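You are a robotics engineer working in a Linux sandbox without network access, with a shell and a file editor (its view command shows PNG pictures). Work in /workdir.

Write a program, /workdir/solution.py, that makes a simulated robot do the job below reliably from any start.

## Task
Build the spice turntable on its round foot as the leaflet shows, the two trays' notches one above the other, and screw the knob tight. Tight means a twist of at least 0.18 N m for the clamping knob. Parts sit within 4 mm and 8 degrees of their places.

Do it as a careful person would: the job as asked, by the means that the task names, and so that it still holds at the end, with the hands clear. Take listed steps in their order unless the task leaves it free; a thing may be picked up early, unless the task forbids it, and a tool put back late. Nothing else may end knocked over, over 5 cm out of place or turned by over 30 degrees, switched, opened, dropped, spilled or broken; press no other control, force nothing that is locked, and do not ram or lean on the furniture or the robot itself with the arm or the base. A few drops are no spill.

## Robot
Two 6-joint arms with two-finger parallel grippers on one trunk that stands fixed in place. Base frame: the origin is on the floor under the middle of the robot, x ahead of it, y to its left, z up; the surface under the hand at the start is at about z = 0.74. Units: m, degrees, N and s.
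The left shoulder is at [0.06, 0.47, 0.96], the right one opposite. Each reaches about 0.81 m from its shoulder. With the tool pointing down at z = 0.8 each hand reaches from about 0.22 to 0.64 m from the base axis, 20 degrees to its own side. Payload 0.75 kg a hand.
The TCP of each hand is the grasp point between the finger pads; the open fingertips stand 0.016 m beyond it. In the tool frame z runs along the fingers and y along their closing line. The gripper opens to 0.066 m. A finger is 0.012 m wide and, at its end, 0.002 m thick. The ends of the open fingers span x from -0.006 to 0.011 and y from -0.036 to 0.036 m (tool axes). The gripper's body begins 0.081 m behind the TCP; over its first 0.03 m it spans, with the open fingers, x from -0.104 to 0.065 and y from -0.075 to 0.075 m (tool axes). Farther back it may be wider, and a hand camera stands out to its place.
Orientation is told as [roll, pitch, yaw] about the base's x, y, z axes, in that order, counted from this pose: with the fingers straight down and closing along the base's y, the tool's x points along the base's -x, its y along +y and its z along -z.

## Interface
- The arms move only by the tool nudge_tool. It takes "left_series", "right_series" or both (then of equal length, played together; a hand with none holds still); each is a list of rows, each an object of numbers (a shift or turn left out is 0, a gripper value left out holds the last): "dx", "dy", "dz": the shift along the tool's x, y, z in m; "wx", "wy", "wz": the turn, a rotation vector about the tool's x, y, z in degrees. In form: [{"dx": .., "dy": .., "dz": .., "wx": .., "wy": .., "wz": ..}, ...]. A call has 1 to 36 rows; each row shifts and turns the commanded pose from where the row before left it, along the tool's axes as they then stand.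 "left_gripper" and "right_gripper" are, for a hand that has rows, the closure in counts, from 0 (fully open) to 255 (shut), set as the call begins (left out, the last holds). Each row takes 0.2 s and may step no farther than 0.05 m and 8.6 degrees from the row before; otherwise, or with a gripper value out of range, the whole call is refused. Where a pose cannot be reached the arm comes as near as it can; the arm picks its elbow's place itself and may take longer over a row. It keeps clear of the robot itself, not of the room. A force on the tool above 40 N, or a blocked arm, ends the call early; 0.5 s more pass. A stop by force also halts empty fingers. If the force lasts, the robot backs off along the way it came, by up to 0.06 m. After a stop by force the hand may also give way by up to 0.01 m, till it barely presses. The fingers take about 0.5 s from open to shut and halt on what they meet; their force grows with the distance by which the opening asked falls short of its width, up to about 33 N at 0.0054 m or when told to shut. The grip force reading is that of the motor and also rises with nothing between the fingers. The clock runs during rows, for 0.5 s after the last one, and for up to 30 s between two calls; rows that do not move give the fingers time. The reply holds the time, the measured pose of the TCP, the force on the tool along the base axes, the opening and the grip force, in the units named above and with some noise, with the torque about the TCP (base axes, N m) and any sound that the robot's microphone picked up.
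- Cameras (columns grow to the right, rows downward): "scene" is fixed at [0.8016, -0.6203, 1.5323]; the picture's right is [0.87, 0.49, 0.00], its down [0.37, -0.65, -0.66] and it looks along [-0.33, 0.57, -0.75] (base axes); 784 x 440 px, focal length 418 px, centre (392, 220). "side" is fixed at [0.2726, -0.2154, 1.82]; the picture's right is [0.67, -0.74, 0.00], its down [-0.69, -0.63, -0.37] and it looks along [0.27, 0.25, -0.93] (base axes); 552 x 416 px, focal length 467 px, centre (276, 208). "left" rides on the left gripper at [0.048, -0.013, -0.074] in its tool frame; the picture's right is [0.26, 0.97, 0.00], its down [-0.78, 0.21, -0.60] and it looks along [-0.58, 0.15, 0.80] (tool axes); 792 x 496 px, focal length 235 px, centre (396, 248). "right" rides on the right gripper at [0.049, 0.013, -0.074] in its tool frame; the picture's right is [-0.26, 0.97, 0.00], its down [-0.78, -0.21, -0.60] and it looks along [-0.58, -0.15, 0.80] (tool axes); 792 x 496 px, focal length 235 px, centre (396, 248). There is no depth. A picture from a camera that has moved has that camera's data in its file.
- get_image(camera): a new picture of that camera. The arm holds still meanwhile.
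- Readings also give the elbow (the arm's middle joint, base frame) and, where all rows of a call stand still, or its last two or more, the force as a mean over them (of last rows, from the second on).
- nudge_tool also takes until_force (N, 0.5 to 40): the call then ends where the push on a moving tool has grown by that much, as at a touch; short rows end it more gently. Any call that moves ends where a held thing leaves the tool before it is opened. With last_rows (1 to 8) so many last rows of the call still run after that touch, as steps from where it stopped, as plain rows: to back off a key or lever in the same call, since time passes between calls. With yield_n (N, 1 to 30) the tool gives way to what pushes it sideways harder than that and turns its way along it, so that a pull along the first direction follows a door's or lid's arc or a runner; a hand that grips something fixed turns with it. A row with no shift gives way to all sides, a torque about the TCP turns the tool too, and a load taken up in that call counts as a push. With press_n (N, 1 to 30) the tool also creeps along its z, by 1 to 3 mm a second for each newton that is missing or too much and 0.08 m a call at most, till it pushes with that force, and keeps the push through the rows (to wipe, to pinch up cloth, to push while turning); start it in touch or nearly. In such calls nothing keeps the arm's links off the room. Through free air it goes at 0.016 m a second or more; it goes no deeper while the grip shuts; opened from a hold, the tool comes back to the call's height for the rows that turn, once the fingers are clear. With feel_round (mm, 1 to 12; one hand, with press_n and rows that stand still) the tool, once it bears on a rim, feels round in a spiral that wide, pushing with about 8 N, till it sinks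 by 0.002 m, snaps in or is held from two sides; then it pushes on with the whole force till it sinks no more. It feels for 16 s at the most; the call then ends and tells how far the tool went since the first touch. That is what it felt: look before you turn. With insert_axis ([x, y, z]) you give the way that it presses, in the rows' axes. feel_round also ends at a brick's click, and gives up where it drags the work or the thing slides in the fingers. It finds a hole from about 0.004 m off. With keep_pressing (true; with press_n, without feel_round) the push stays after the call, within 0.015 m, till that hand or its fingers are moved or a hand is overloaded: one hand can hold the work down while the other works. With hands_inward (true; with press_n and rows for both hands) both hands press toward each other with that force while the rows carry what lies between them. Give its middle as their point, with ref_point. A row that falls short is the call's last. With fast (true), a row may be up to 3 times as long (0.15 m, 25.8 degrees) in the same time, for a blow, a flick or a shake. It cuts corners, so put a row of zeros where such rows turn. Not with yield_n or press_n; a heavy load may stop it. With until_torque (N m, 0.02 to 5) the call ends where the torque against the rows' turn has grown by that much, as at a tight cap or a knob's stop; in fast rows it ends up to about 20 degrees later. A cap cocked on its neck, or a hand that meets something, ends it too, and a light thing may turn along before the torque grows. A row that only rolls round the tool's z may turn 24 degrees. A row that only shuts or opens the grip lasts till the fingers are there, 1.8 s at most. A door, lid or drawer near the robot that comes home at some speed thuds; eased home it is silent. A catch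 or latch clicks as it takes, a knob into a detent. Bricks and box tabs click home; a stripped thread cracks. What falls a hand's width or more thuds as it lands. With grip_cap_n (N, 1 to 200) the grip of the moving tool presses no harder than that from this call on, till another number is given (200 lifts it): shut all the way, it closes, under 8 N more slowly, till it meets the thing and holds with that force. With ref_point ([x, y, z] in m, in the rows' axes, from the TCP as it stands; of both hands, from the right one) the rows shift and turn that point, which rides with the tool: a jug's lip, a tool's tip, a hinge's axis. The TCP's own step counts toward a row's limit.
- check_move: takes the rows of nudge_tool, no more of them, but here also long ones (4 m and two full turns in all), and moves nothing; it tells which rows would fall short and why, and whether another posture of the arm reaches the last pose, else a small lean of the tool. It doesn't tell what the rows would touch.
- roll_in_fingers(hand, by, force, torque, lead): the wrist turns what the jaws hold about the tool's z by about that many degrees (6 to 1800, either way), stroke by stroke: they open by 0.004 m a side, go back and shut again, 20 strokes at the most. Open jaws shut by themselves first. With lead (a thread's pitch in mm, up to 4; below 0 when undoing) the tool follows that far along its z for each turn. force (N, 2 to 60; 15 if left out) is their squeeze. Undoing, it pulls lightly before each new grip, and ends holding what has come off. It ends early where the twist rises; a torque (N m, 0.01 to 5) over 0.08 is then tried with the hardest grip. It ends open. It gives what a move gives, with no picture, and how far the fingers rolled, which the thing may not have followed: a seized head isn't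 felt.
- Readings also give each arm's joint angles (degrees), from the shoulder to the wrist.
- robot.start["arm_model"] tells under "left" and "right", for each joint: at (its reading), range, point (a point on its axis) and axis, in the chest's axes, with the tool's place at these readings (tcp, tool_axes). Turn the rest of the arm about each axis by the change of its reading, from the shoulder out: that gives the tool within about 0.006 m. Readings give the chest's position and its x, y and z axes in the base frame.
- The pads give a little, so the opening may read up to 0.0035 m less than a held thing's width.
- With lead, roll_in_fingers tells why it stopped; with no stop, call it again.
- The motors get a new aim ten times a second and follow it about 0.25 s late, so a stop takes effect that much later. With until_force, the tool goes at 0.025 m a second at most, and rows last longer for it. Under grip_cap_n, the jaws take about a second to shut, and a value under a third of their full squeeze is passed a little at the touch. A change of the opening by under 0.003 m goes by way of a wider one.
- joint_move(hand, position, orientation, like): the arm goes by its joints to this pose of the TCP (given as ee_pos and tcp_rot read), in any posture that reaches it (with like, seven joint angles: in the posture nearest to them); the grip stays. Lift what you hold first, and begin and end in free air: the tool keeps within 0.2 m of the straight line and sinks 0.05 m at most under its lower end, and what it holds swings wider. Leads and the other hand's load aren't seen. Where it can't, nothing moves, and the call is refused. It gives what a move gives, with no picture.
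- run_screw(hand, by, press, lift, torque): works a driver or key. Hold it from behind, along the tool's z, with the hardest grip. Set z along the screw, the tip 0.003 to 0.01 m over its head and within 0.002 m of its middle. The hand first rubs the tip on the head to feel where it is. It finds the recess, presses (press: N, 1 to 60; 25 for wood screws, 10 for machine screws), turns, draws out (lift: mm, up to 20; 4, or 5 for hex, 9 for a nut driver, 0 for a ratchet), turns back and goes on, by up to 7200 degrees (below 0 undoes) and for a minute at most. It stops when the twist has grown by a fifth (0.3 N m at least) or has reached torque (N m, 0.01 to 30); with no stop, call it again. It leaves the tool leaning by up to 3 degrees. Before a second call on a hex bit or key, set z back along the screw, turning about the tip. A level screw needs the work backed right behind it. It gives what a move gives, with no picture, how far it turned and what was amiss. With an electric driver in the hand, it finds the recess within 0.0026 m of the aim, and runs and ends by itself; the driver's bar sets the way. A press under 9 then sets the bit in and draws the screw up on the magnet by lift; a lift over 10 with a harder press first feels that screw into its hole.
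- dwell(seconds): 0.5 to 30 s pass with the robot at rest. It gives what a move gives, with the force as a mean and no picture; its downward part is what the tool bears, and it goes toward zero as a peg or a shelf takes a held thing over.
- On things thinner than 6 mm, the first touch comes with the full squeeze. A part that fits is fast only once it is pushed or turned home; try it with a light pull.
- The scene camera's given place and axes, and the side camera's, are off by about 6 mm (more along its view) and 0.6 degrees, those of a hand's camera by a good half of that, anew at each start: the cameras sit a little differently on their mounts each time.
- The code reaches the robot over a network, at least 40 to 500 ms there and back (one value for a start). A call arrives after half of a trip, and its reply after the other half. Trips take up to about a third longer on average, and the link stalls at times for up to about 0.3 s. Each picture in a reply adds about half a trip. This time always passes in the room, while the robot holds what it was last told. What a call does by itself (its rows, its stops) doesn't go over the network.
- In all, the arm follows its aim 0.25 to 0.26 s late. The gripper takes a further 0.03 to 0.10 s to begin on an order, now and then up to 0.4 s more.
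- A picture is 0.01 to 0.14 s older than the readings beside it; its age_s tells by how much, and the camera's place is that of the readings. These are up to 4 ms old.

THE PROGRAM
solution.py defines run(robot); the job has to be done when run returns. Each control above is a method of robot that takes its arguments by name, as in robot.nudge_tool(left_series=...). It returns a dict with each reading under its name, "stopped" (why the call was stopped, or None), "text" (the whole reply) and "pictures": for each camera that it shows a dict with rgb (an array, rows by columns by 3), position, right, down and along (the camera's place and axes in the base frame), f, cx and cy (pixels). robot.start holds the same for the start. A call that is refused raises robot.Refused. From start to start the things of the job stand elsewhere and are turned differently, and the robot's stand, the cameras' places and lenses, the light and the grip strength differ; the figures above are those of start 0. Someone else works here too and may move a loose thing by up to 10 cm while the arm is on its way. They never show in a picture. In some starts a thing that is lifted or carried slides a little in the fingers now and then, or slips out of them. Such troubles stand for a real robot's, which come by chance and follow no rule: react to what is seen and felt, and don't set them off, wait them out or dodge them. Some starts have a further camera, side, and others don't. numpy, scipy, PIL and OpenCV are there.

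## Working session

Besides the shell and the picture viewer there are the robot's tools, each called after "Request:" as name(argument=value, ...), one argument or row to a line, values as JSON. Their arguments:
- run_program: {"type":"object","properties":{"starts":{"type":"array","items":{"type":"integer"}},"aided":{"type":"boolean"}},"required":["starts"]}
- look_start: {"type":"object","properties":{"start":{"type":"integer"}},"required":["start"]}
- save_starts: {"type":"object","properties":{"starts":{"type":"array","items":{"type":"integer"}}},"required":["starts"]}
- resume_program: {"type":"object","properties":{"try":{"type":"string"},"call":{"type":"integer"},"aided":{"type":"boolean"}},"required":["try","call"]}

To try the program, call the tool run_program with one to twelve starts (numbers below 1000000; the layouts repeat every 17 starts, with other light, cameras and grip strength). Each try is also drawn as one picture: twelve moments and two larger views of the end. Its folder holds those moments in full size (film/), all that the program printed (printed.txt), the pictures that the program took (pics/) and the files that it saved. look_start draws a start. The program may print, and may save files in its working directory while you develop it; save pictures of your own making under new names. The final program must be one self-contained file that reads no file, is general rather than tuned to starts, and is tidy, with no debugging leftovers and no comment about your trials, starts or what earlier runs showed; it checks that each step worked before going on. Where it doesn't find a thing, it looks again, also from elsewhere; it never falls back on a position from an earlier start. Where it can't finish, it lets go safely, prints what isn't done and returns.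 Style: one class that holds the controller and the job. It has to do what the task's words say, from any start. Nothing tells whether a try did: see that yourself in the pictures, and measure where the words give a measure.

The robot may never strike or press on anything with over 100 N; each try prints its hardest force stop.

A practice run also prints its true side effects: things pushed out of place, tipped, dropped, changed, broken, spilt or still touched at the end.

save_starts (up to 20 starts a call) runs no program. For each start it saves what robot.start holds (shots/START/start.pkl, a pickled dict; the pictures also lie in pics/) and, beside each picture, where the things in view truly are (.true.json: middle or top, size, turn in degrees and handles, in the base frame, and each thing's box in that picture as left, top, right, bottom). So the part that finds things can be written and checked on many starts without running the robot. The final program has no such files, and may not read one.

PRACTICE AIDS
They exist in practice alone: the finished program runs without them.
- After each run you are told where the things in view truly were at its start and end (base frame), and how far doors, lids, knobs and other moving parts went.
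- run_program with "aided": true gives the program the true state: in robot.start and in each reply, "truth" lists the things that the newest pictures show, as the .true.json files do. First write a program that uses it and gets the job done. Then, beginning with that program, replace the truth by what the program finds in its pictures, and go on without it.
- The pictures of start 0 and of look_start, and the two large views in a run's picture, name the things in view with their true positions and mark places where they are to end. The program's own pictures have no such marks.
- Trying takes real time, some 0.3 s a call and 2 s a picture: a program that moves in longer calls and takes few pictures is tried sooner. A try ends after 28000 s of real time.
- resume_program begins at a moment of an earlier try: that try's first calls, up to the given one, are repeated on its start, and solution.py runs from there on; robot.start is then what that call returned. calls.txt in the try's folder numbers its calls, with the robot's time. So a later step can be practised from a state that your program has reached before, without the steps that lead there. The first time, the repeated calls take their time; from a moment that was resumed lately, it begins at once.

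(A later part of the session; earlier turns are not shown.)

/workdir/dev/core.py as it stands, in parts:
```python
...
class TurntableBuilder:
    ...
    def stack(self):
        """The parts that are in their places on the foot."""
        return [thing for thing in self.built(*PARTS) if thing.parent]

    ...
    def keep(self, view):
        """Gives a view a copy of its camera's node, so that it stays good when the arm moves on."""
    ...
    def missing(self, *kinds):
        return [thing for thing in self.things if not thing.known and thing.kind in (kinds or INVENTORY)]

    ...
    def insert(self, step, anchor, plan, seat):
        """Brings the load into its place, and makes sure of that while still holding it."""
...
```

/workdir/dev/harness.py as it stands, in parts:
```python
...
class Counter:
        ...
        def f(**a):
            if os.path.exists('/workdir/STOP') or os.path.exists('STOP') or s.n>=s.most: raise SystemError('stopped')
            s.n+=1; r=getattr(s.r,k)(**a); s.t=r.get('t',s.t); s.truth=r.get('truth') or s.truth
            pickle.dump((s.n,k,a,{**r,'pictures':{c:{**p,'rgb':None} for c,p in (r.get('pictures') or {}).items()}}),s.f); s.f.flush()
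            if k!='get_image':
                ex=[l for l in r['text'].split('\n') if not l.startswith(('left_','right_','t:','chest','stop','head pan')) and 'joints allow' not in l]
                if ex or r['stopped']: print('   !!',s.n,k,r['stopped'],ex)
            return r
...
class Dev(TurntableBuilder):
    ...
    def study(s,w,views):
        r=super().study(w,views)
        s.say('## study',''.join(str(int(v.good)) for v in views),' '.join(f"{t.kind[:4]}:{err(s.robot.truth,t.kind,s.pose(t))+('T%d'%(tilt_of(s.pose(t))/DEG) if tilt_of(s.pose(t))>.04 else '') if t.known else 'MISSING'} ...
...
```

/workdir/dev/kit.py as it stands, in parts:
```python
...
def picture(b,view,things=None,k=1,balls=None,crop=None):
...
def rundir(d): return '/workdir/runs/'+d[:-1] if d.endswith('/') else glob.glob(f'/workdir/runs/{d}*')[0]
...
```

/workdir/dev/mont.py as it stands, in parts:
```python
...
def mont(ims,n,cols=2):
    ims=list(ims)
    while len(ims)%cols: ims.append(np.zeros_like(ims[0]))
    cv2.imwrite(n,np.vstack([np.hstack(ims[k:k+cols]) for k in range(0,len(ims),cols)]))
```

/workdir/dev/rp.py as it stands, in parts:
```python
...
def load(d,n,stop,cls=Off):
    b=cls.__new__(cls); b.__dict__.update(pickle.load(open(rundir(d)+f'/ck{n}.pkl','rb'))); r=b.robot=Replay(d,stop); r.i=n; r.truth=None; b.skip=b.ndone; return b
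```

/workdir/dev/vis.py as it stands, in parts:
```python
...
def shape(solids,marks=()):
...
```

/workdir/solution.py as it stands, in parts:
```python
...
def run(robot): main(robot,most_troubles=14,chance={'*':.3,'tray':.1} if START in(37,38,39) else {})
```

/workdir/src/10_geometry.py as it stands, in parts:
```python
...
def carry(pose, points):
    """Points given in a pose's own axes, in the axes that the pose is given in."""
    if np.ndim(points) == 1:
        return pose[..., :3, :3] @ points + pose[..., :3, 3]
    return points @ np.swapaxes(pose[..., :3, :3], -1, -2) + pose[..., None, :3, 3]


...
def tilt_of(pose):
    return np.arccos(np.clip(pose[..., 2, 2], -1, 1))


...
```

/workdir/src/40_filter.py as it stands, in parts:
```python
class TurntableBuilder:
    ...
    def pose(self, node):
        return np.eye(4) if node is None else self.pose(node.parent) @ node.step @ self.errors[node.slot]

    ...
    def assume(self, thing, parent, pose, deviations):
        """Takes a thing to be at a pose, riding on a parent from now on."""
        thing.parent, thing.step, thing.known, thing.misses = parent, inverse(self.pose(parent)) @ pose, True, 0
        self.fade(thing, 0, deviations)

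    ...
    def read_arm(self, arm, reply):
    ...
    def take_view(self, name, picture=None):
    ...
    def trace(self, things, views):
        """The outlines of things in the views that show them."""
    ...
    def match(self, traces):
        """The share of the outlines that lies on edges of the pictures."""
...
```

```bash
cd /workdir && W=780 ./m 035_start39 301 317 447 448 && sed -n 1,140p src/20_shapes.py
```

```text
# ---------------------------------------------------------------- drawings of the parts (mm)

def circle(radius, z, count=48):
    angles = np.arange(count) * 2 * np.pi / count
    return np.c_[radius * np.cos(angles), radius * np.sin(angles), np.full(count, z)]


def square(half, z, count=48):
    ring = circle(1.0, z, count)
    ring[:, :2] *= half / np.abs(ring[:, :2]).max(1, keepdims=True)
    return ring


def loft(rings, caps=False, closed=True):
    """The four-cornered faces of a skin stretched over rings of points."""
    rings = np.array(rings, float)
    if caps:
        middles = np.broadcast_to(rings.mean(1, keepdims=True), rings.shape)
        rings = np.concatenate([middles[:1], rings, middles[-1:]])
    low, high = rings[:-1], rings[1:]
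    faces = np.stack([low, np.roll(low, -1, 1), np.roll(high, -1, 1), high], 2)
    return (faces if closed else faces[:, :-1]).reshape(-1, 4, 3)


def lathe(profile, count=48):
    return loft([circle(radius, z, count) for radius, z in profile])


def three_quarters(profile):
    return loft([circle(radius, z, 96)[:73] for radius, z in profile], closed=False)


def sleeve(profile):
    """A turned body with the square hole that fits the pole."""
    outside = [circle(radius, z) for radius, z in profile]
    return loft(outside + [square(8.4, profile[-1][1]), square(8.4, 0), outside[0]])


def box(x0, x1, y0, y1, z0, z1):
    return loft([[(x0, y0, z), (x1, y0, z), (x1, y1, z), (x0, y1, z)] for z in (z0, z1)], caps=True)


def make_shape(solids, marks=(), rings=(), boxes=(), notch=False):
    """Faces and edges for seeing a thing, rings (r0, r1, z0, z1) and boxes for keeping clear of it."""
    faces, ends, sides = [], [], []
    for number, quads in enumerate([*solids, *marks]):
        normals = np.cross(quads[:, 2] - quads[:, 0], quads[:, 3] - quads[:, 1])
        if np.sum(normals * (quads.mean(1) - quads.mean((0, 1)))) < 0:
            quads, normals = quads[:, ::-1], -normals
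        real = norm(normals, axis=1) > 1e-6
        quads, normals, edges = quads[real], unit(normals[real]), {}
        if number < len(solids):
            faces.append(quads)
        for quad, keys, normal in zip(quads, np.round(quads * 1e4 + 0.123).tolist(), normals):
            for k in range(4):
                if keys[k - 1] != keys[k]:
                    key = frozenset((tuple(keys[k - 1]), tuple(keys[k])))
                    edges.setdefault(key, [quad[[k - 1, k]]]).append(normal)
        for line, *around in edges.values():
            if len(around) == 1 or around[0] @ around[1] < 0.99999:
                ends.append(line)
                sides.append([around[0], around[-1]])
    ends, faces = np.array(ends) * MM, np.concatenate(faces) * MM
    cuts = np.ceil(norm(ends[:, 1] - ends[:, 0], axis=1) / 0.0123).astype(int)
    which, piece = np.repeat(np.arange(len(ends)), cuts), np.concatenate([np.arange(n) for n in cuts])
    step, sides = (ends[which, 1] - ends[which, 0]) / cuts[which, None], np.array(sides)[which]
    bend = np.sum(sides[:, 0] * sides[:, 1], 1)
    normals = unit(np.cross(faces[:, 2] - faces[:, 0], faces[:, 3] - faces[:, 1]))
    middle = (faces.min((0, 1)) + faces.max((0, 1))) / 2
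    start = ends[which, 0] + piece[:, None] * step
    return Record(start=start, step=step, sides=sides, sharp=bend < 0.8, mark=bend > 0.99999, faces=faces,
                  normals=normals, levels=np.einsum("ijk,ik->ij", faces, normals).min(1), middle=middle,
                  radius=norm(faces - middle, axis=2).max(), height=faces[..., 2].max(),
                  breadth=norm((faces - middle)[..., :2], axis=2).max(), points=thin_out(start, 90), notch=notch,
                  rings=np.reshape(rings, (-1, 2, 2)) * MM, boxes=np.reshape(boxes, (-1, 3, 2)) * MM)


def thin_out(points, count):
    """So many of the points, lying far apart."""
    gaps, chosen = norm(points - points.mean(0), axis=1) + 1, []
    for _ in range(min(count, len(points))):
        chosen.append(points[gaps.argmax()])
        gaps = np.minimum(gaps, norm(points - chosen[-1], axis=1))
    return np.array(chosen)


def finger_y(z, outer):
    """How far a finger's inner (0) or outer (1) face lies outside the opening at its tip."""
    return 7.75 * (15.6 - z) / 75 + outer * np.interp(z, [-42, -30, -20, -3.5, 16], [19, 18.2, 14.7, 9.1, 1.8])


def draw_finger(side):
    def arc(x, z, radius, angles):
        return [(x + radius * np.cos(a * DEG), z + radius * np.sin(a * DEG)) for a in angles]

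    def line(a, b, heights):
        return [(np.interp(z, [a[1], b[1]], [a[0], b[0]]), z) for z in heights]

    def ring(points, outer):
        return [(x, side * finger_y(z, outer), z) for x, z in points]

    bulge, heel = (-90, -60, -35, -10, 10, 28, 45), arc(-19.56, -52.4, 6.6, (167, 190, 215, 240, 270))
    back, front, neck = (-1.4, 15.8), (8.4, 15.8), (19.3, -38.8)
    peak, rear, knee = (2.15, -1.8), (-17.6, -55.7), (10.4, -43.3)
    edge = [back, *line(heel[0], back, (-3.5, -20, -30, -42)), *heel, *arc(18.8, -49.9, 9.1, bulge),
            (23.9, -43.7), neck, *line(neck, front, (-30, -20, -3.5)), front]
    window = [peak, peak, *line(rear, peak, (-20, -30, -42)), *[rear] * 5, *arc(18.1, -54, 1.7, bulge),
              knee, knee, *line(knee, peak, (-30, -20)), peak, peak]
    root = [(-19.2, -80), (19.2, -80), (19.2, -59), (-19.2, -59)]
    hole = lathe([(1.1, 0), (0, 0)], 12)[..., [0, 2, 1]]
    return make_shape([loft([ring(edge, 0), ring(edge, 1), ring(window, 1), ring(window, 0), ring(edge, 0)]),
                       loft([ring(root, 0), ring(root, 1)], caps=True)],
                      [hole + (x, side * finger_y(-62.1, 0), -62.1) for x in (-12.1, 0, 12.1)])


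def draw_tray():
    walls = [(15, 105, 0, 2.6, 0, 26), (-2.6, 0, -105, -15, 0, 26)]
    guides = [guide for (a, b), (c, d) in product(((24, 36), (86.4, 98.4)), ((2.9, 6.9), (-6.9, -2.9)))
              for guide in ((c, d, a, b, 4, 14.4), (-b, -a, c, d, 4, 14.4))]
    dish = three_quarters([(12, 0), (105, 0), (105, 26), (102.5, 26), (102.5, 4), (12, 4)])
    return make_shape([dish, sleeve([(17, 0), (17, 24)])] + [box(*block) for block in walls + guides],
                      rings=[(-17, 17, 0, 24), (0, 105, 0, 4), (102.5, 105, 0, 26)], boxes=walls + guides, notch=True)


def draw_board(side):
    blocks = [(-150, 150, -165, 165, 0, 12)]
    blocks += [(side * x + a, side * x + b, c - 115, d - 115, 12, 24) for x, (a, b), (c, d)
               in product((-60, -115), ((3.3, 11), (-11, -3.3)), ((20.2, 35.8), (-35.8, -20.2)))]
    pegs = [(-35, 50, 6.5, 25), (119, 125, 6.5, 25), (28, -125, 6.5, 25)] if side > 0 else \
        [(35, 50, 6.5, 25), (-15, -120, 6.5, 25), (-120, 130, 19.5, 47)]
    return make_shape([box(*block) for block in blocks] + [lathe([(0, 12), (r, 12), (r, z), (0, z)], 16) + (x, y, 0)
                                                           for x, y, r, z in pegs],
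                      boxes=blocks + [(x - r, x + r, y - r, y + r, 12, z) for x, y, r, z in pegs])


def draw_support():
    fin = loft([[(16.1, y, 1.5), (29, y, 16), (29, y, 25.5), (16.1, y, 25.5)] for y in (-4.9, 4.9)], caps=True)
    fins = [carry(turn(Z, k * np.pi / 2), fin) for k in range(4)]
    return make_shape([sleeve([(16.1, 0), (24.1, 16), (24.1, 26)])] + fins, rings=[(-24, 24, 12, 26), (-19, 19, 0, 12)],
                      boxes=[(-29, 29, -5, 5, 12, 25.5), (-5, 5, -29, 29, 12, 25.5)])
```

View /workdir/v/m.jpg

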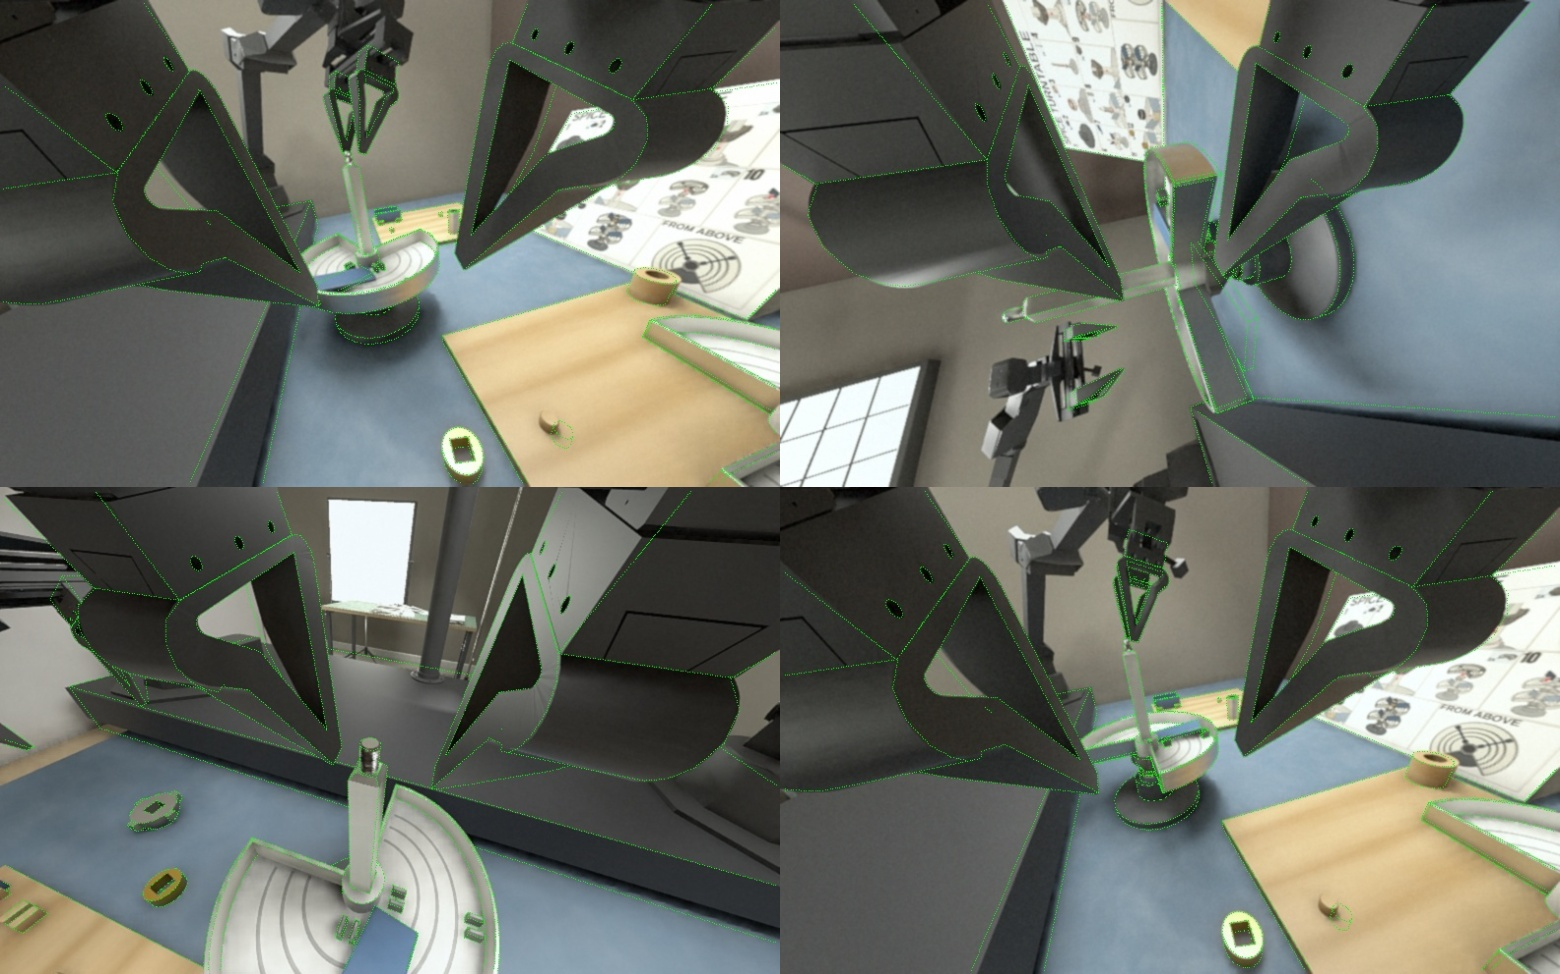

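```bash
cd /workdir && cat dev/rp.py dev/kit.py; cat src/30_image.py; sed -n 140,230p src/20_shapes.py
```

```text
# offline replay from a checkpoint: b=load('033_start22',374,stop)
import sys; sys.path.insert(0,'/workdir/dev')
from kit import *
import harness
class Off(harness.Dev):
    def say(s,*a):
        if s.loud: print(f'[{s.robot.i}]',*a)
    def take_in(s,v): return TurntableBuilder.take_in(s,v)
    def note_done(s,name):
        if s.skip: s.skip-=1
def load(d,n,stop,cls=Off):
    b=cls.__new__(cls); b.__dict__.update(pickle.load(open(rundir(d)+f'/ck{n}.pkl','rb'))); r=b.robot=Replay(d,stop); r.i=n; r.truth=None; b.skip=b.ndone; return b
import sys,pickle,time,os,json
sys.path.insert(0,'/workdir/dev'); sys.path.insert(0,'/workdir')
from core import *
from mont import mont
np.set_printoptions(suppress=True,linewidth=200,precision=2)
def start_of(s): return Record(start=pickle.load(open(f'/workdir/shots/{s}/start.pkl','rb')))
def kind_of(t):
    k=t['name'].split()[-1]
    return ('left board' if t['centre'][1]>0 else 'right board') if k=='board' else k
def true_pose(t): return shift([*t['centre'][:2],t['foot_top_z'][0]])@turn(Z,t['yaw']*DEG)
def from_truth(b,tr,sig=doubt(.5,.3,.1,.4)):
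    for t in tr:
        if kind_of(t) in DRAWINGS and not t['tilt']: b.add_thing(kind_of(t),true_pose(t),sig)
def picture(b,view,things=None,k=1,balls=None,crop=None):
    im=cv2.resize(np.ascontiguousarray(view.image[...,::-1]),None,fx=k,fy=k,interpolation=cv2.INTER_CUBIC); im=(255*(np.clip(im,0,255)/255.)**.75).astype(np.uint8)
    known=[t for t in b.things if t.known]; bl=[(t.shape,b.pose(t)) for t in known]+view.fingers
    for sh,po in (bl if things is None else [(t.shape,b.pose(t)) for t in things]):
        o=outline(view,sh,po,bl,most=3000)
        for u in (project(view,carry(po,o.local))[0]+.5)*k-.5: cv2.circle(im,(int(round(u[0])),int(round(u[1]))),0 if k<3 else 1,(0,255,0),-1)
    if balls is not None:
        uv,z=project(view,balls[:,:3])
        for u,d,r in zip((uv+.5)*k,z,balls[:,3]):
            if d>.02: cv2.circle(im,(int(u[0]),int(u[1])),int(r*view.focal/d*k),(0,200,255),1)
    if crop is not None:
        u=(project(view,np.array(crop[0]))[0]+.5)*k; im=cv2.getRectSubPix(im,(crop[1],crop[2]),(float(round(u[0]))+.5,float(round(u[1]))+.5))
    return np.ascontiguousarray(im[::-1,::-1]) if view.name in('left','right') else im
import glob
def rundir(d): return '/workdir/runs/'+d[:-1] if d.endswith('/') else glob.glob(f'/workdir/runs/{d}*')[0]
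def calls(d):
    f=open(rundir(d)+'/calls.pkl','rb'); out=[]
    try:
        while 1: out.append(pickle.load(f))
    except EOFError: return out
class Replay:
    """plays back a try's replies in order"""
    Refused=ValueError
    def __init__(s,d,stop=None):
        s.c=calls(d); s.d=rundir(d); s.i=0; s.stop=stop; s.start=pickle.load(open(s.d+'/start.pkl','rb')) if os.path.exists(s.d+'/start.pkl') else {}
        fs=sorted(glob.glob(s.d+'/pics/*.png'),key=lambda f:int(os.path.basename(f).split('_')[0])); g=[c for c in s.c if c[1]=='get_image']; s.files={c[0]:f for c,f in zip(g,fs[-len(g):])}
    def reply(s,n):
        n,kk,aa,r=s.c[n-1]
        if kk=='get_image': r={**r,'pictures':{aa['camera']:{**r['pictures'][aa['camera']],'rgb':cv2.imread(s.files[n])[...,::-1]}}}
        return r
    def __getattr__(s,k):
        def f(**a):
            if s.i==s.stop: raise KeyboardInterrupt
            assert s.c[s.i][1]==k,(s.c[s.i][:2],k); s.i+=1; return s.reply(s.i)
        return f
# ---------------------------------------------------------------- edges in pictures

def project(view, points):
    """Pixels and depths of points."""
    local = (points - view.pose[:3, 3]) @ view.pose[:3, :3]
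    return local[..., :2] / np.maximum(local[..., 2:], MM) * view.focal + view.centre, local[..., 2]


def in_picture(view, pixels, depth):
    rows, columns = view.image.shape[:2]
    across, down = pixels[..., 0], pixels[..., 1]
    return (depth > 4 * MM) & (across > 3) & (across < columns - 4) & (down > 3) & (down < rows - 4)


def sample(image, pixels):
    """The image's values at an array of pixels with three axes."""
    return cv2.remap(image, pixels.astype(np.float32), None, cv2.INTER_LINEAR, borderMode=cv2.BORDER_REPLICATE)


def hidden(eye, points, blockers):
    """Which points lie behind one of the blockers (shape, pose), seen from the eye."""
    result = np.zeros(len(points), bool)
    far, rays = norm(points - eye, axis=1), unit(points - eye)
    for shape, pose in blockers:
        middle = carry(pose, shape.middle) - eye
        miss = norm(rays * np.clip(rays @ middle, 0, far)[:, None] - middle, axis=1)
        near = np.flatnonzero(~result & (miss < shape.radius))
        if len(near):
            back = inverse(pose)
            own_eye, own = carry(back, eye), carry(back, points[near])
            front = shape.normals @ own_eye > shape.levels
            corners = shape.faces[front] - own_eye
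            walls = unit(np.cross(corners, np.roll(corners, -1, 1))).astype(np.float32)
            hit = own @ shape.normals[front].T < shape.levels[front] - 0.3 * MM
            for k in range(4):
                hit &= (own - own_eye).astype(np.float32) @ walls[:, k].T <= 1e-7
            result[near] = hit.any(1)
    return result


def behind_balls(eye, points, balls):
    rays, offsets = unit(points - eye), balls[:, :3] - eye
    along = np.clip(rays @ offsets.T, 0, None)
    hit = np.sum(offsets ** 2, 1) - along ** 2 < balls[:, 3] ** 2
    return (hit & (along < norm(points - eye, axis=1)[:, None])).any(1)


def showing_edges(shape, eye):
    """The edges that can show to an eye in the shape's axes, and which of all lie on its rim."""
    facing = np.einsum("ijk,ik->ij", shape.sides, unit(eye - shape.start))
    rim = (facing[:, 0] > 0) != (facing[:, 1] > 0)
    return np.flatnonzero(rim | shape.mark | (shape.sharp & (facing.min(1) > 0.08))), rim


def outline(view, shape, pose, blockers, most=420):
    """Points spread along the visible edges of a shape, with the edges' normals in the picture."""
    eye = view.pose[:3, 3]
    edges, rim = showing_edges(shape, carry(inverse(pose), eye))
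    first = project(view, carry(pose, shape.start[edges]))
    last = project(view, carry(pose, shape.start[edges] + shape.step[edges]))
    shown = (in_picture(view, *first) | in_picture(view, *last)) & (np.minimum(first[1], last[1]) > 4 * MM)
    edges, runs = edges[shown], (last[0] - first[0])[shown]
    lengths = norm(runs, axis=1)
    gap, ends = max(2.5, lengths.sum() / most), np.cumsum(lengths)
    marks = np.arange(gap / 2, lengths.sum() - 1e-6, gap)
    which = np.searchsorted(ends, marks)
    part = 1 - (ends[which] - marks) / lengths[which]
    local = shape.start[edges[which]] + part[:, None] * shape.step[edges[which]]
    points = carry(pose, local)
    keep = in_picture(view, *project(view, points)) & ~behind_balls(eye, points, view.balls)
    keep[keep] = ~hidden(eye, points[keep], blockers)
    which = which[keep]
    return Record(local=local[keep], normal=unit(runs[which])[:, ::-1] * (1, -1), rim=rim[edges[which]], gap=gap)


def seek_edges(view, pixels, normals, spread):
    """How far along each normal the likeliest edge lies, and how clear it is (0 to 1)."""
    steps = np.arange(-int(2.5 * spread + 3), int(2.5 * spread + 3) + 1)
    lines = pixels[:, None] + steps[:, None] * normals[:, None]
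    aside = 1.2 * normals[:, None, ::-1] * (1, -1)
    left, middle, right = (sample(view.image, lines + k * aside) for k in (-1, 0, 1))
    profile = (left + middle + right) / 3
    slope = np.sqrt(np.mean((profile[:, 2:] - profile[:, :-2]) ** 2, 2))
    askew = np.sqrt(np.mean((right - left) ** 2, 2))[:, 2:-2]
    before, here, after, steps = slope[:, :-2], slope[:, 1:-1], slope[:, 2:], steps[2:-2]
    clear = here / (2.5 + 0.035 * profile[:, 2:-2].mean(2))
    peaks = (here >= before) & (here > after) & (clear > 0.7) & (askew < here)
    score = peaks * np.sqrt(np.minimum(clear, 8)) * np.exp(-0.5 * (steps / spread) ** 2)
    best = np.arange(len(pixels)), score.argmax(1)
    curve = np.minimum(before[best] - 2 * here[best] + after[best], -1e-6)
    offsets = steps[best[1]] + np.clip(0.5 * (before[best] - after[best]) / curve, -0.5, 0.5)
    return offsets, np.clip(clear[best] / 2, 0, 1) * peaks[best]


def edge_field(view, scale):
    """Where the picture, shrunk by a scale, has edges: their normals with the angle doubled."""
    if scale not in view.fields:
        image = cv2.resize(view.image, None, fx=1 / scale, fy=1 / scale, interpolation=cv2.INTER_AREA)
        across, down = cv2.Sobel(image, -1, 1, 0) / 4, cv2.Sobel(image, -1, 0, 1) / 4
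        xx, yy, xy = (across * across).mean(2), (down * down).mean(2), (across * down).mean(2)
        field = np.dstack([xx - yy, 2 * xy]) / (xx + yy + (5 + 0.07 * image.mean(2)) ** 2)[..., None]
        view.fields[scale] = cv2.GaussianBlur(field, (0, 0), 1.2)
    return view.fields[scale]


def doubled(normals):
    return np.stack([normals[..., 0] ** 2 - normals[..., 1] ** 2, 2 * normals[..., 0] * normals[..., 1]], -1)


def pixel_slopes(view, points):
    """Pixels and depths of points, and how the pixels follow a small twist of the points."""
    pixels, depth = project(view, points)
    axes = view.pose[:3, :3].T
    slopes = (view.focal * axes[:2] - (pixels - view.centre)[..., None] * axes[2]) / depth[:, None, None]
    return pixels, depth, np.concatenate([slopes, np.cross(points[:, None], slopes)], 2)


                      boxes=[(-29, 29, -5, 5, 12, 25.5), (-5, 5, -29, 29, 12, 25.5)])


def draw_pole():
    return make_shape([lathe([(0, 0), (10, 0), (10, 35), (17, 35), (17, 39), (0, 39)], 32),
                       loft([square(8, 39, 8), square(8, 211, 8), square(5.5, 214.5, 8)], caps=True),
                       lathe([(0, 214.5), (4.8, 214.5), (4.8, 230), (0, 230)], 24)],
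                      rings=[(-10, 10, 0, 35), (-17, 17, 35, 39), (-5, 5, 210, 230)], boxes=[(-8, 8, -8, 8, 39, 213)])


def draw_knob():
    return make_shape([lathe([(0, 0), (10.8, 0), (10.8, 7.8), (20.6, 7.8), (20.6, 21.6), (17.1, 21.6), (17.1, 24), (0, 24)])],
                      rings=[(-20.8, 20.8, 7.8, 24), (-11, 11, 0, 8)])


def draw_foot():
    profile = [(0, 0), (69.6, 0), (69.6, 11.3), (29, 16.2), (29, 46), (22.4, 46), (22.4, 40.2), (10.2, 40.2), (10.2, 15), (0, 15)]
    return make_shape([lathe(profile, 64)], rings=[(-70, 70, 0, 13), (-50, 50, 0, 16), (-29, 29, 0, 46)])


def draw_bearing():
    return make_shape([lathe([(21.4, 0), (21.4, 16), (10.95, 16), (10.95, 0), (21.4, 0)])],
                      [lathe([(19.05, z), (13.4, z)]) for z in (0, 16)], rings=[(-22, 22, 0, 16)])


def draw_spacer(radius, height):
    return make_shape([sleeve([(radius, 0), (radius, height)])], rings=[(-radius, radius, 0, height)])


def draw_divider():
    rings = [[(sx * (40 - cut), sy * (2.5 - cut), z) for sx, sy in ((-1, -1), (1, -1), (1, 1), (-1, 1))]
             for cut, z in ((0, 0), (0, 37), (1, 38))]
    return make_shape([loft(rings, caps=True)], boxes=[(-40, 40, -2.3, 2.3, 0, 38)])


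def draw_leaflet():
    sheet = carry(shift(5.6 * Z) @ turn(Y, -60 * DEG), box(0, 297, -210, 210, -2, 0))
    return make_shape([sheet, box(40, 44, -2, 2, 0, 4)],
                      boxes=[(z / 1.73, 155, -210, 210, z, z + 22) for z in range(0, 260, 22)])


def draw_stand():
    size = (-300, 170, -600, 600, -93, 0)
    return make_shape([box(*size)], boxes=[size])


DRAWINGS = {
    "foot": draw_foot, "bearing": draw_bearing, "pole": draw_pole, "support": draw_support,
    "tray": draw_tray, "knob": draw_knob, "divider": draw_divider,
    "tube": lambda: draw_spacer(14.5, 60), "collar": lambda: draw_spacer(16, 16),
    "left board": lambda: draw_board(1), "right board": lambda: draw_board(-1),
    "leaflet": draw_leaflet, "stand": draw_stand,
    "near finger": lambda: draw_finger(-1), "far finger": lambda: draw_finger(1),
}


@lru_cache(None)
def shape_of(kind):
    return DRAWINGS[kind]()


def box_distance(points, limits):
    out = np.abs(points - limits.mean(1)) - (limits[:, 1] - limits[:, 0]) / 2
    return norm(np.maximum(out, 0), axis=1) + np.minimum(out.max(1), 0)


def distance(shape, points):
    """How far points lie outside a shape. A notch cuts all rings but the first."""
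    section = np.c_[np.hypot(points[:, 0], points[:, 1]), points[:, 2]]
    gaps = [box_distance(section, ring) for ring in shape.rings]
    if shape.notch:
        gaps[1:] = [np.maximum(gap, np.minimum(points[:, 0], -points[:, 1])) for gap in gaps[1:]]
    return np.min(gaps + [box_distance(points, block) for block in shape.boxes], 0)


@lru_cache(None)
def hand_balls(side, opening_mm):
    """Balls (x, y, z, radius) in the tool's axes that cover the fingers, the gripper and its cameras."""
    balls = []
    for z, sign, outer in product((15.8, 12, 8, 3, -2, -8, -15, -22, -30, -39, -50, -62), (-1, 1), (0, 1)):
        back, front = np.interp(z, [-51, 15.8], [-26, -1.4]), np.interp(z, [-50, -39, 15.8], [28, 19.3, 8.4])
        balls += [(x, sign * (opening_mm / 2 + finger_y(z, outer)), z, 0) for x in np.linspace(back, front, 3 + outer)]
    balls += [(x, y, -97, 17) for x, y in product((-16, 14), np.linspace(-60, 60, 7))]
    balls += [(x, y, z, 16) for (x, z), y in product(((-95, -111), (-77, -120), (-55, -128)), (-10, 10))]
    balls += [(51, -13 * side, -79, 17), (36, -13 * side, -92, 16), (0, 0, -130, 38), (0, 0, -165, 36)]
    return np.array(balls) * MM
```

```bash
cd /workdir && export OMP_NUM_THREADS=1 && ls runs/035_start39/ck* && cat > /tmp/a.py <<'E'
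import sys; sys.path.insert(0,'/workdir/dev')
from rp import *
import glob
ck=max(int(f.split('ck')[-1][:-4]) for f in glob.glob('/workdir/runs/035_start39/ck*'))
class B(Off):
    def draw(s,v): pass
    def try_out(s,thing,pose,dev,views,need):
        q=super().try_out(thing,pose,dev,views,need)
        if s.robot.i>340 and pose[2,3]>.8 and abs(tilt_of(pose)-1.57)<.3:
            s.assume(thing,None,pose,dev)
            traces = sorted(s.trace([thing], views), key=lambda trace: -len(trace.local) * trace.gap)[:4]
            vs=[t.view for t in traces]
            print(q,s.fit([thing],vs,0,1.3),[round(s.match(s.trace([thing],[v])),2) for v in vs],[round(s.match(s.trace(s.stack(),[v])),2) for v in vs])
            mont([picture(s,v,k=2,crop=(carry(pose,thing.shape.middle),500,400)) for v in vs],'/workdir/v/m.jpg',2); raise KeyboardInterrupt
        return q
b=load('035_start39',ck,346,B); b.chance={'*':.3,'tray':.1}
try: b.run()
except KeyboardInterrupt: pass
E
cd /tmp && python3 /tmp/a.py 2>&1 | tail
```

```text
runs/035_start39/ck107.pkl
runs/035_start39/ck208.pkl
runs/035_start39/ck236.pkl
runs/035_start39/ck264.pkl
runs/035_start39/ck6.pkl
runs/035_start39/ck80.pkl
  File "/workdir/dev/core.py", line 1243, in gather
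    views.append(self.keep(self.take_view(arm.name)))
                           ~~~~~~~~~~~~~~^^^^^^^^^^
  File "/workdir/dev/core.py", line 842, in take_view
    picture = picture or self.robot.get_image(camera=name)["pictures"][name]
                         ~~~~~~~~~~~~~~~~~~~~^^^^^^^^^^^^^
  File "/workdir/dev/kit.py", line 47, in f
    assert s.c[s.i][1]==k,(s.c[s.i][:2],k); s.i+=1; return s.reply(s.i)
           ^^^^^^^^^^^^^^
AssertionError: ((321, 'nudge_tool'), 'get_image')
```

View /workdir/v/m.jpg

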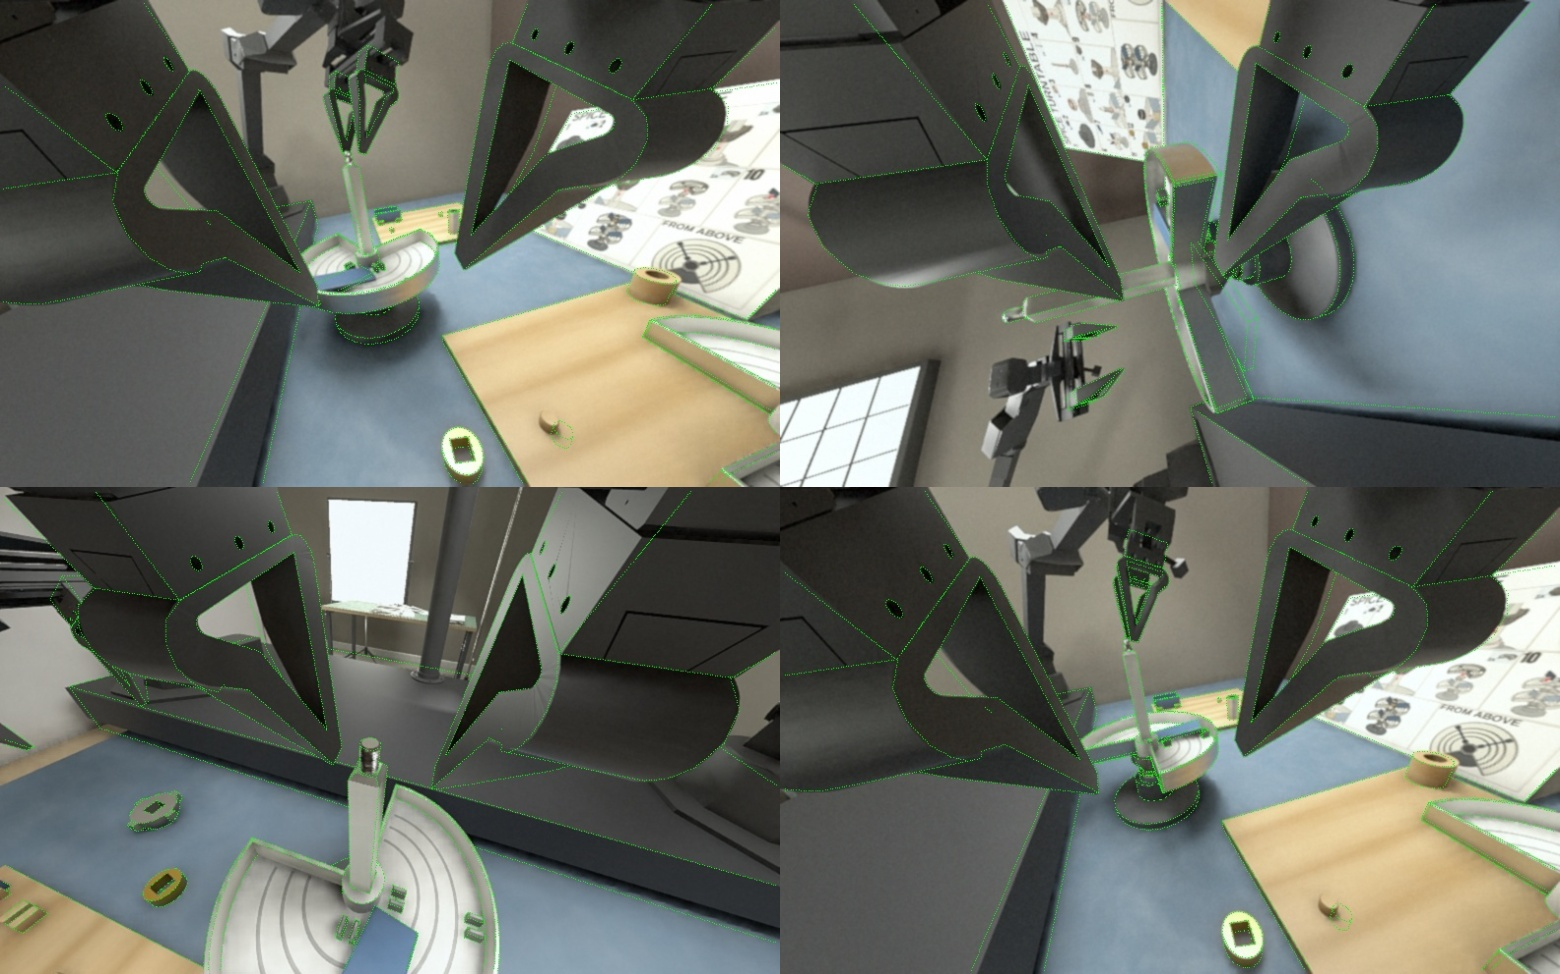

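```bash
cd /workdir && export OMP_NUM_THREADS=1 && cat >> dev/rp.py <<'E'
def views_of(b,first,last):
    r=b.robot; out=[]; r.stop=None
    for n in range(first,last+1):
        c=r.c[n-1]
        if c[1]=='get_image': r.i=n-1; out.append(b.keep(b.take_view(c[2]['camera'])))
        else:
            for a in b.arms: b.read_arm(a,c[3])
    return out
def upto(d,n,cls=Off,**k):
    ck=max(m for m in (int(f.split('ck')[-1][:-4]) for f in glob.glob(rundir(d)+'/ck*')) if m<=n)
    b=load(d,ck,n,cls); b.__dict__.update(k); b.draw=lambda v:None
    try: b.run()
    except KeyboardInterrupt: pass
    return b
E
python3 - <<'E'
s=open('/tmp/a.py').read()
s=s[:s.index("b=load(")]+'''b=upto('035_start39',319,B,chance={'*':.3,'tray':.1})
vs=views_of(b,320,345); b.study(b.missing('divider'),vs)
'''
open('/tmp/a.py','w').write(s)
E
cd /tmp && python3 /tmp/a.py 2>&1 | grep -v '^ '
```

```text
0.7379959668961069 0.7509034648123736 [np.float64(0.77), np.float64(0.72), np.float64(0.66), np.float64(0.63)] [np.float64(0.88), np.float64(0.81), np.float64(0.65), np.float64(0.77)]
Traceback (most recent call last):
KeyboardInterrupt
```

View /workdir/v/m.jpg

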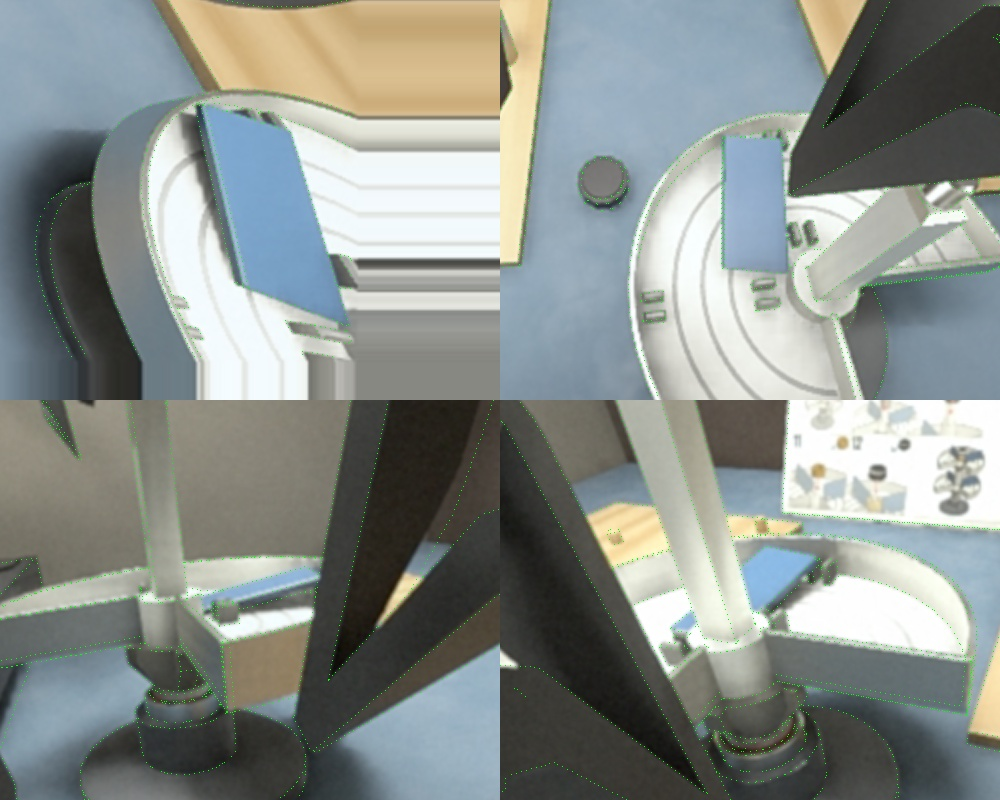

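```bash
cd /workdir && cat src/32_search.py; cat dev/det.sh; ls dev
```

```text
# ---------------------------------------------------------------- searching pictures for a shape

SIGHTS = thin_out(unit(np.random.default_rng(0).normal(size=(4000, 3))), 150)
CELL = 0.004
GROUND = np.stack(np.meshgrid(np.arange(0.18, 0.95, CELL), np.arange(-0.62, 0.7, CELL), indexing="ij"), 2)
# The mean and the spread of the small parts' tints.
TINTS = {
    "divider": ((-0.45, -0.1, -0.03), (0.2, 0.16, 0.025)), "pole": ((0.15, 0.36, 0.01), (0.25, 0.1, 0.02)),
    "support": ((-0.1, 0.35, 0.0), (0.22, 0.07, 0.015)), "tube": ((-0.05, 0.5, 0.015), (0.25, 0.3, 0.025)),
    "knob": ((-0.6, 0.28, -0.02), (0.3, 0.08, 0.015)), "bearing": ((0.0, 0.55, -0.05), (0.22, 0.3, 0.022)),
    "collar": ((-0.2, 1.0, 0.2), (0.4, 0.28, 0.07)),
}


@lru_cache(None)
def sketch(kind, sight, count=40):
    """Points on a shape's edges as it shows from one of the sights, then points a little farther along."""
    shape = shape_of(kind)
    eye = shape.middle + 0.7 * SIGHTS[sight]
    edges, rim = showing_edges(shape, eye)
    points, steps = shape.start[edges] + shape.step[edges] / 2, shape.step[edges]
    weights = norm(np.cross(steps, SIGHTS[sight]), axis=1) * (1 + rim[edges]) * ~hidden(eye, points, [(shape, np.eye(4))])
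    which = np.searchsorted(np.cumsum(weights), (np.arange(count) + 0.5) / count * weights.sum())
    return np.r_[points[which], points[which] + MM * unit(steps[which])].astype(np.float32)


def tints(view):
    """Each pixel's lightness, warmth and greenness against the table's colour."""
    pixels, depth = project(view, np.dstack([GROUND, np.full(GROUND.shape[:2], TABLE)]))
    colours = sample(view.image, pixels)[in_picture(view, pixels, depth) & (sample(view.uncovered, pixels) > 0.9)]
    colours = colours[colours[:, 2] > colours[:, 0]]
    table = np.median(colours, 0) if len(colours) > 50 else np.float32([105, 125, 142])
    red, green, blue = np.log((cv2.GaussianBlur(view.image, (0, 0), 1) + 10) / (table + 10)).transpose(2, 0, 1)
    return np.dstack([green, red - blue, green - (red + blue) / 2])


def tint_match(kind, values):
    """How well tints suit a kind of part, from 0 to 1."""
    mean, spread = np.float32(TINTS[kind])
    near = 1 / (1 + np.square(values - mean) @ (1 / 12 / spread ** 2))
    return near * near * near


def likeness(views, kind, poses, blur):
    """How well a shape, at each of the poses, meets unexplained edges to within a blur, and suits the colours."""
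    shape = shape_of(kind)
    middles = carry(poses, shape.middle)
    scores, colours, weights = np.zeros((3, len(poses)))
    for view in views:
        pixels, depth = project(view, middles)
        shown = in_picture(view, pixels, depth - 0.02)
        if not shown.any():
            continue
        scale = 2 ** int(np.clip(np.log2(blur * view.focal / np.median(depth[shown])), 0, 4))
        field = edge_field(view, scale)
        sights = np.argmax(np.einsum("ij,ijk->ik", view.pose[:3, 3] - middles[shown], poses[shown, :3, :3]) @ SIGHTS.T, 1)
        sights, which = np.unique(sights, return_inverse=True)
        local = carry(np.float32(inverse(view.pose) @ poses[shown]), np.array([sketch(kind, s) for s in sights])[which])
        local = local[..., :2] / np.maximum(local[..., 2:], MM) * np.float32(view.focal) + np.float32(view.centre)
        first, second = np.split(local, 2, 1)
        met = np.einsum("ijk,ijk->ij", sample(field, (first + 0.5) / scale - 0.5), -doubled(unit(second - first)))
        weight, score = np.sqrt(view.focal / np.maximum(depth[shown], 0.15) * MM), np.mean(met * sample(view.unexplained, first), 1)
        seen = weight * sample(view.uncovered, first[:, ::3]).mean(1)
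        if kind in TINTS:
            inside = sample(view.tints, 0.72 * first[:, ::3] + 0.28 * pixels[shown, None])
            score *= 0.15 + tint_match(kind, inside).mean(1)
            colours[shown] += seen * tint_match(kind, inside.mean(1))
        scores[shown] += weight * score
        weights[shown] += seen
    return scores / (weights + 1), colours / (weights + 1e-6)


def clutter(view, kind):
    """How many unexplained edges, in colours that suit a kind of thing, lie round each pixel."""
    edges = cv2.magnitude(*cv2.split(edge_field(view, 1))) * view.unexplained
    edges = cv2.GaussianBlur(edges * tint_match(kind, view.tints) if kind in TINTS else edges, (0, 0), 5)
    return np.sqrt(np.clip(edges, 0, 0.2))


def blue(view):
    return np.float32(view.image[..., 2] > view.image[..., 0] + 3)


def wood(view):
    return np.clip((view.image[..., 0] - view.image[..., 2] - 20) / 40, 0, 1)


def over_ground(measure, views, heights):
    """For each cell of the ground, the mean of a measure over the views that show it."""
    total = count = 0
    for view in views:
        pixels, depth = project(view, np.dstack([GROUND, heights + 0.012]))
        shown = in_picture(view, pixels, depth) * sample(view.uncovered, pixels)
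        total, count = total + shown * sample(measure(view), pixels), count + shown
    return total / (count + 0.5)


def table_top(views):
    """How well each cell of the ground lies on the blue table and within reach, from 0 to 1."""
    cells = np.uint8(over_ground(blue, views, np.full(GROUND.shape[:2], TABLE - 0.012)) > 0.45)
    cells = cv2.findNonZero(cv2.erode(cells, np.ones((7, 7))))
    top = np.float32(np.hypot(GROUND[..., 0] - 0.06, np.abs(GROUND[..., 1]) - 0.47) < 0.8)
    if cells is not None:
        top *= cv2.fillConvexPoly(np.zeros_like(top), cv2.convexHull(cells), 1)
    return cv2.GaussianBlur(top, (0, 0), 0.025 / CELL, borderType=cv2.BORDER_CONSTANT) ** 3


def value_at(chart, points):
    """What a chart of the ground holds under points."""
    cells = np.clip(np.rint((points[..., :2] - GROUND[0, 0]) / CELL).astype(int), 0, np.array(chart.shape) - 1)
    return chart[cells[..., 0], cells[..., 1]]


def at_rest(shape, poses, heights):
    """The poses, raised or lowered till the shape touches the ground."""
    points = carry(poses, shape.points)
    return shift(np.outer((value_at(heights, points) - points[..., 2]).max(1), Z)) @ poses


def leaders(shape, poses, scores, apart, count):
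    """The best of the poses that lie apart from each other or, for a broad shape, are turned differently."""
    mark = shape.middle + X * shape.breadth / 2 * (shape.breadth > 0.1)
    marks, scores, chosen = carry(poses, mark), scores.copy(), []
    while len(chosen) < count and np.isfinite(scores.max()):
        chosen.append(scores.argmax())
        scores[norm(marks - marks[chosen[-1]], axis=1) < apart] = -np.inf
    return chosen


export OMP_NUM_THREADS=1; (python3 dev/f2.py 0 0 1 2 5 7 9 >/tmp/a.txt 2>&1 & python3 dev/f2.py 0 11 12 14 15 16 27 > /tmp/b.txt 2>&1; wait); cat /tmp/a.txt /tmp/b.txt | sed 's/0\././g; s/[()]//g; s/divi:[^ M]* //g; s/.True, True.//'
P.pkl
P2.pkl
__pycache__
base.py
core.py
det.sh
dist.py
ed.py
f1.py
f2.py
f3.py
f4.py
f5.py
f6.py
fric.py
harness.py
job1.py
kin.pkl
kit.py
lay.py
mock.py
mock2.py
mont.py
pm.py
rp.py
steps.py
t1.py
t2.py
t3.py
t4.py
t5.py
t6.py
t7.py
t8.py
t9.py
tr.py
vis.py
```

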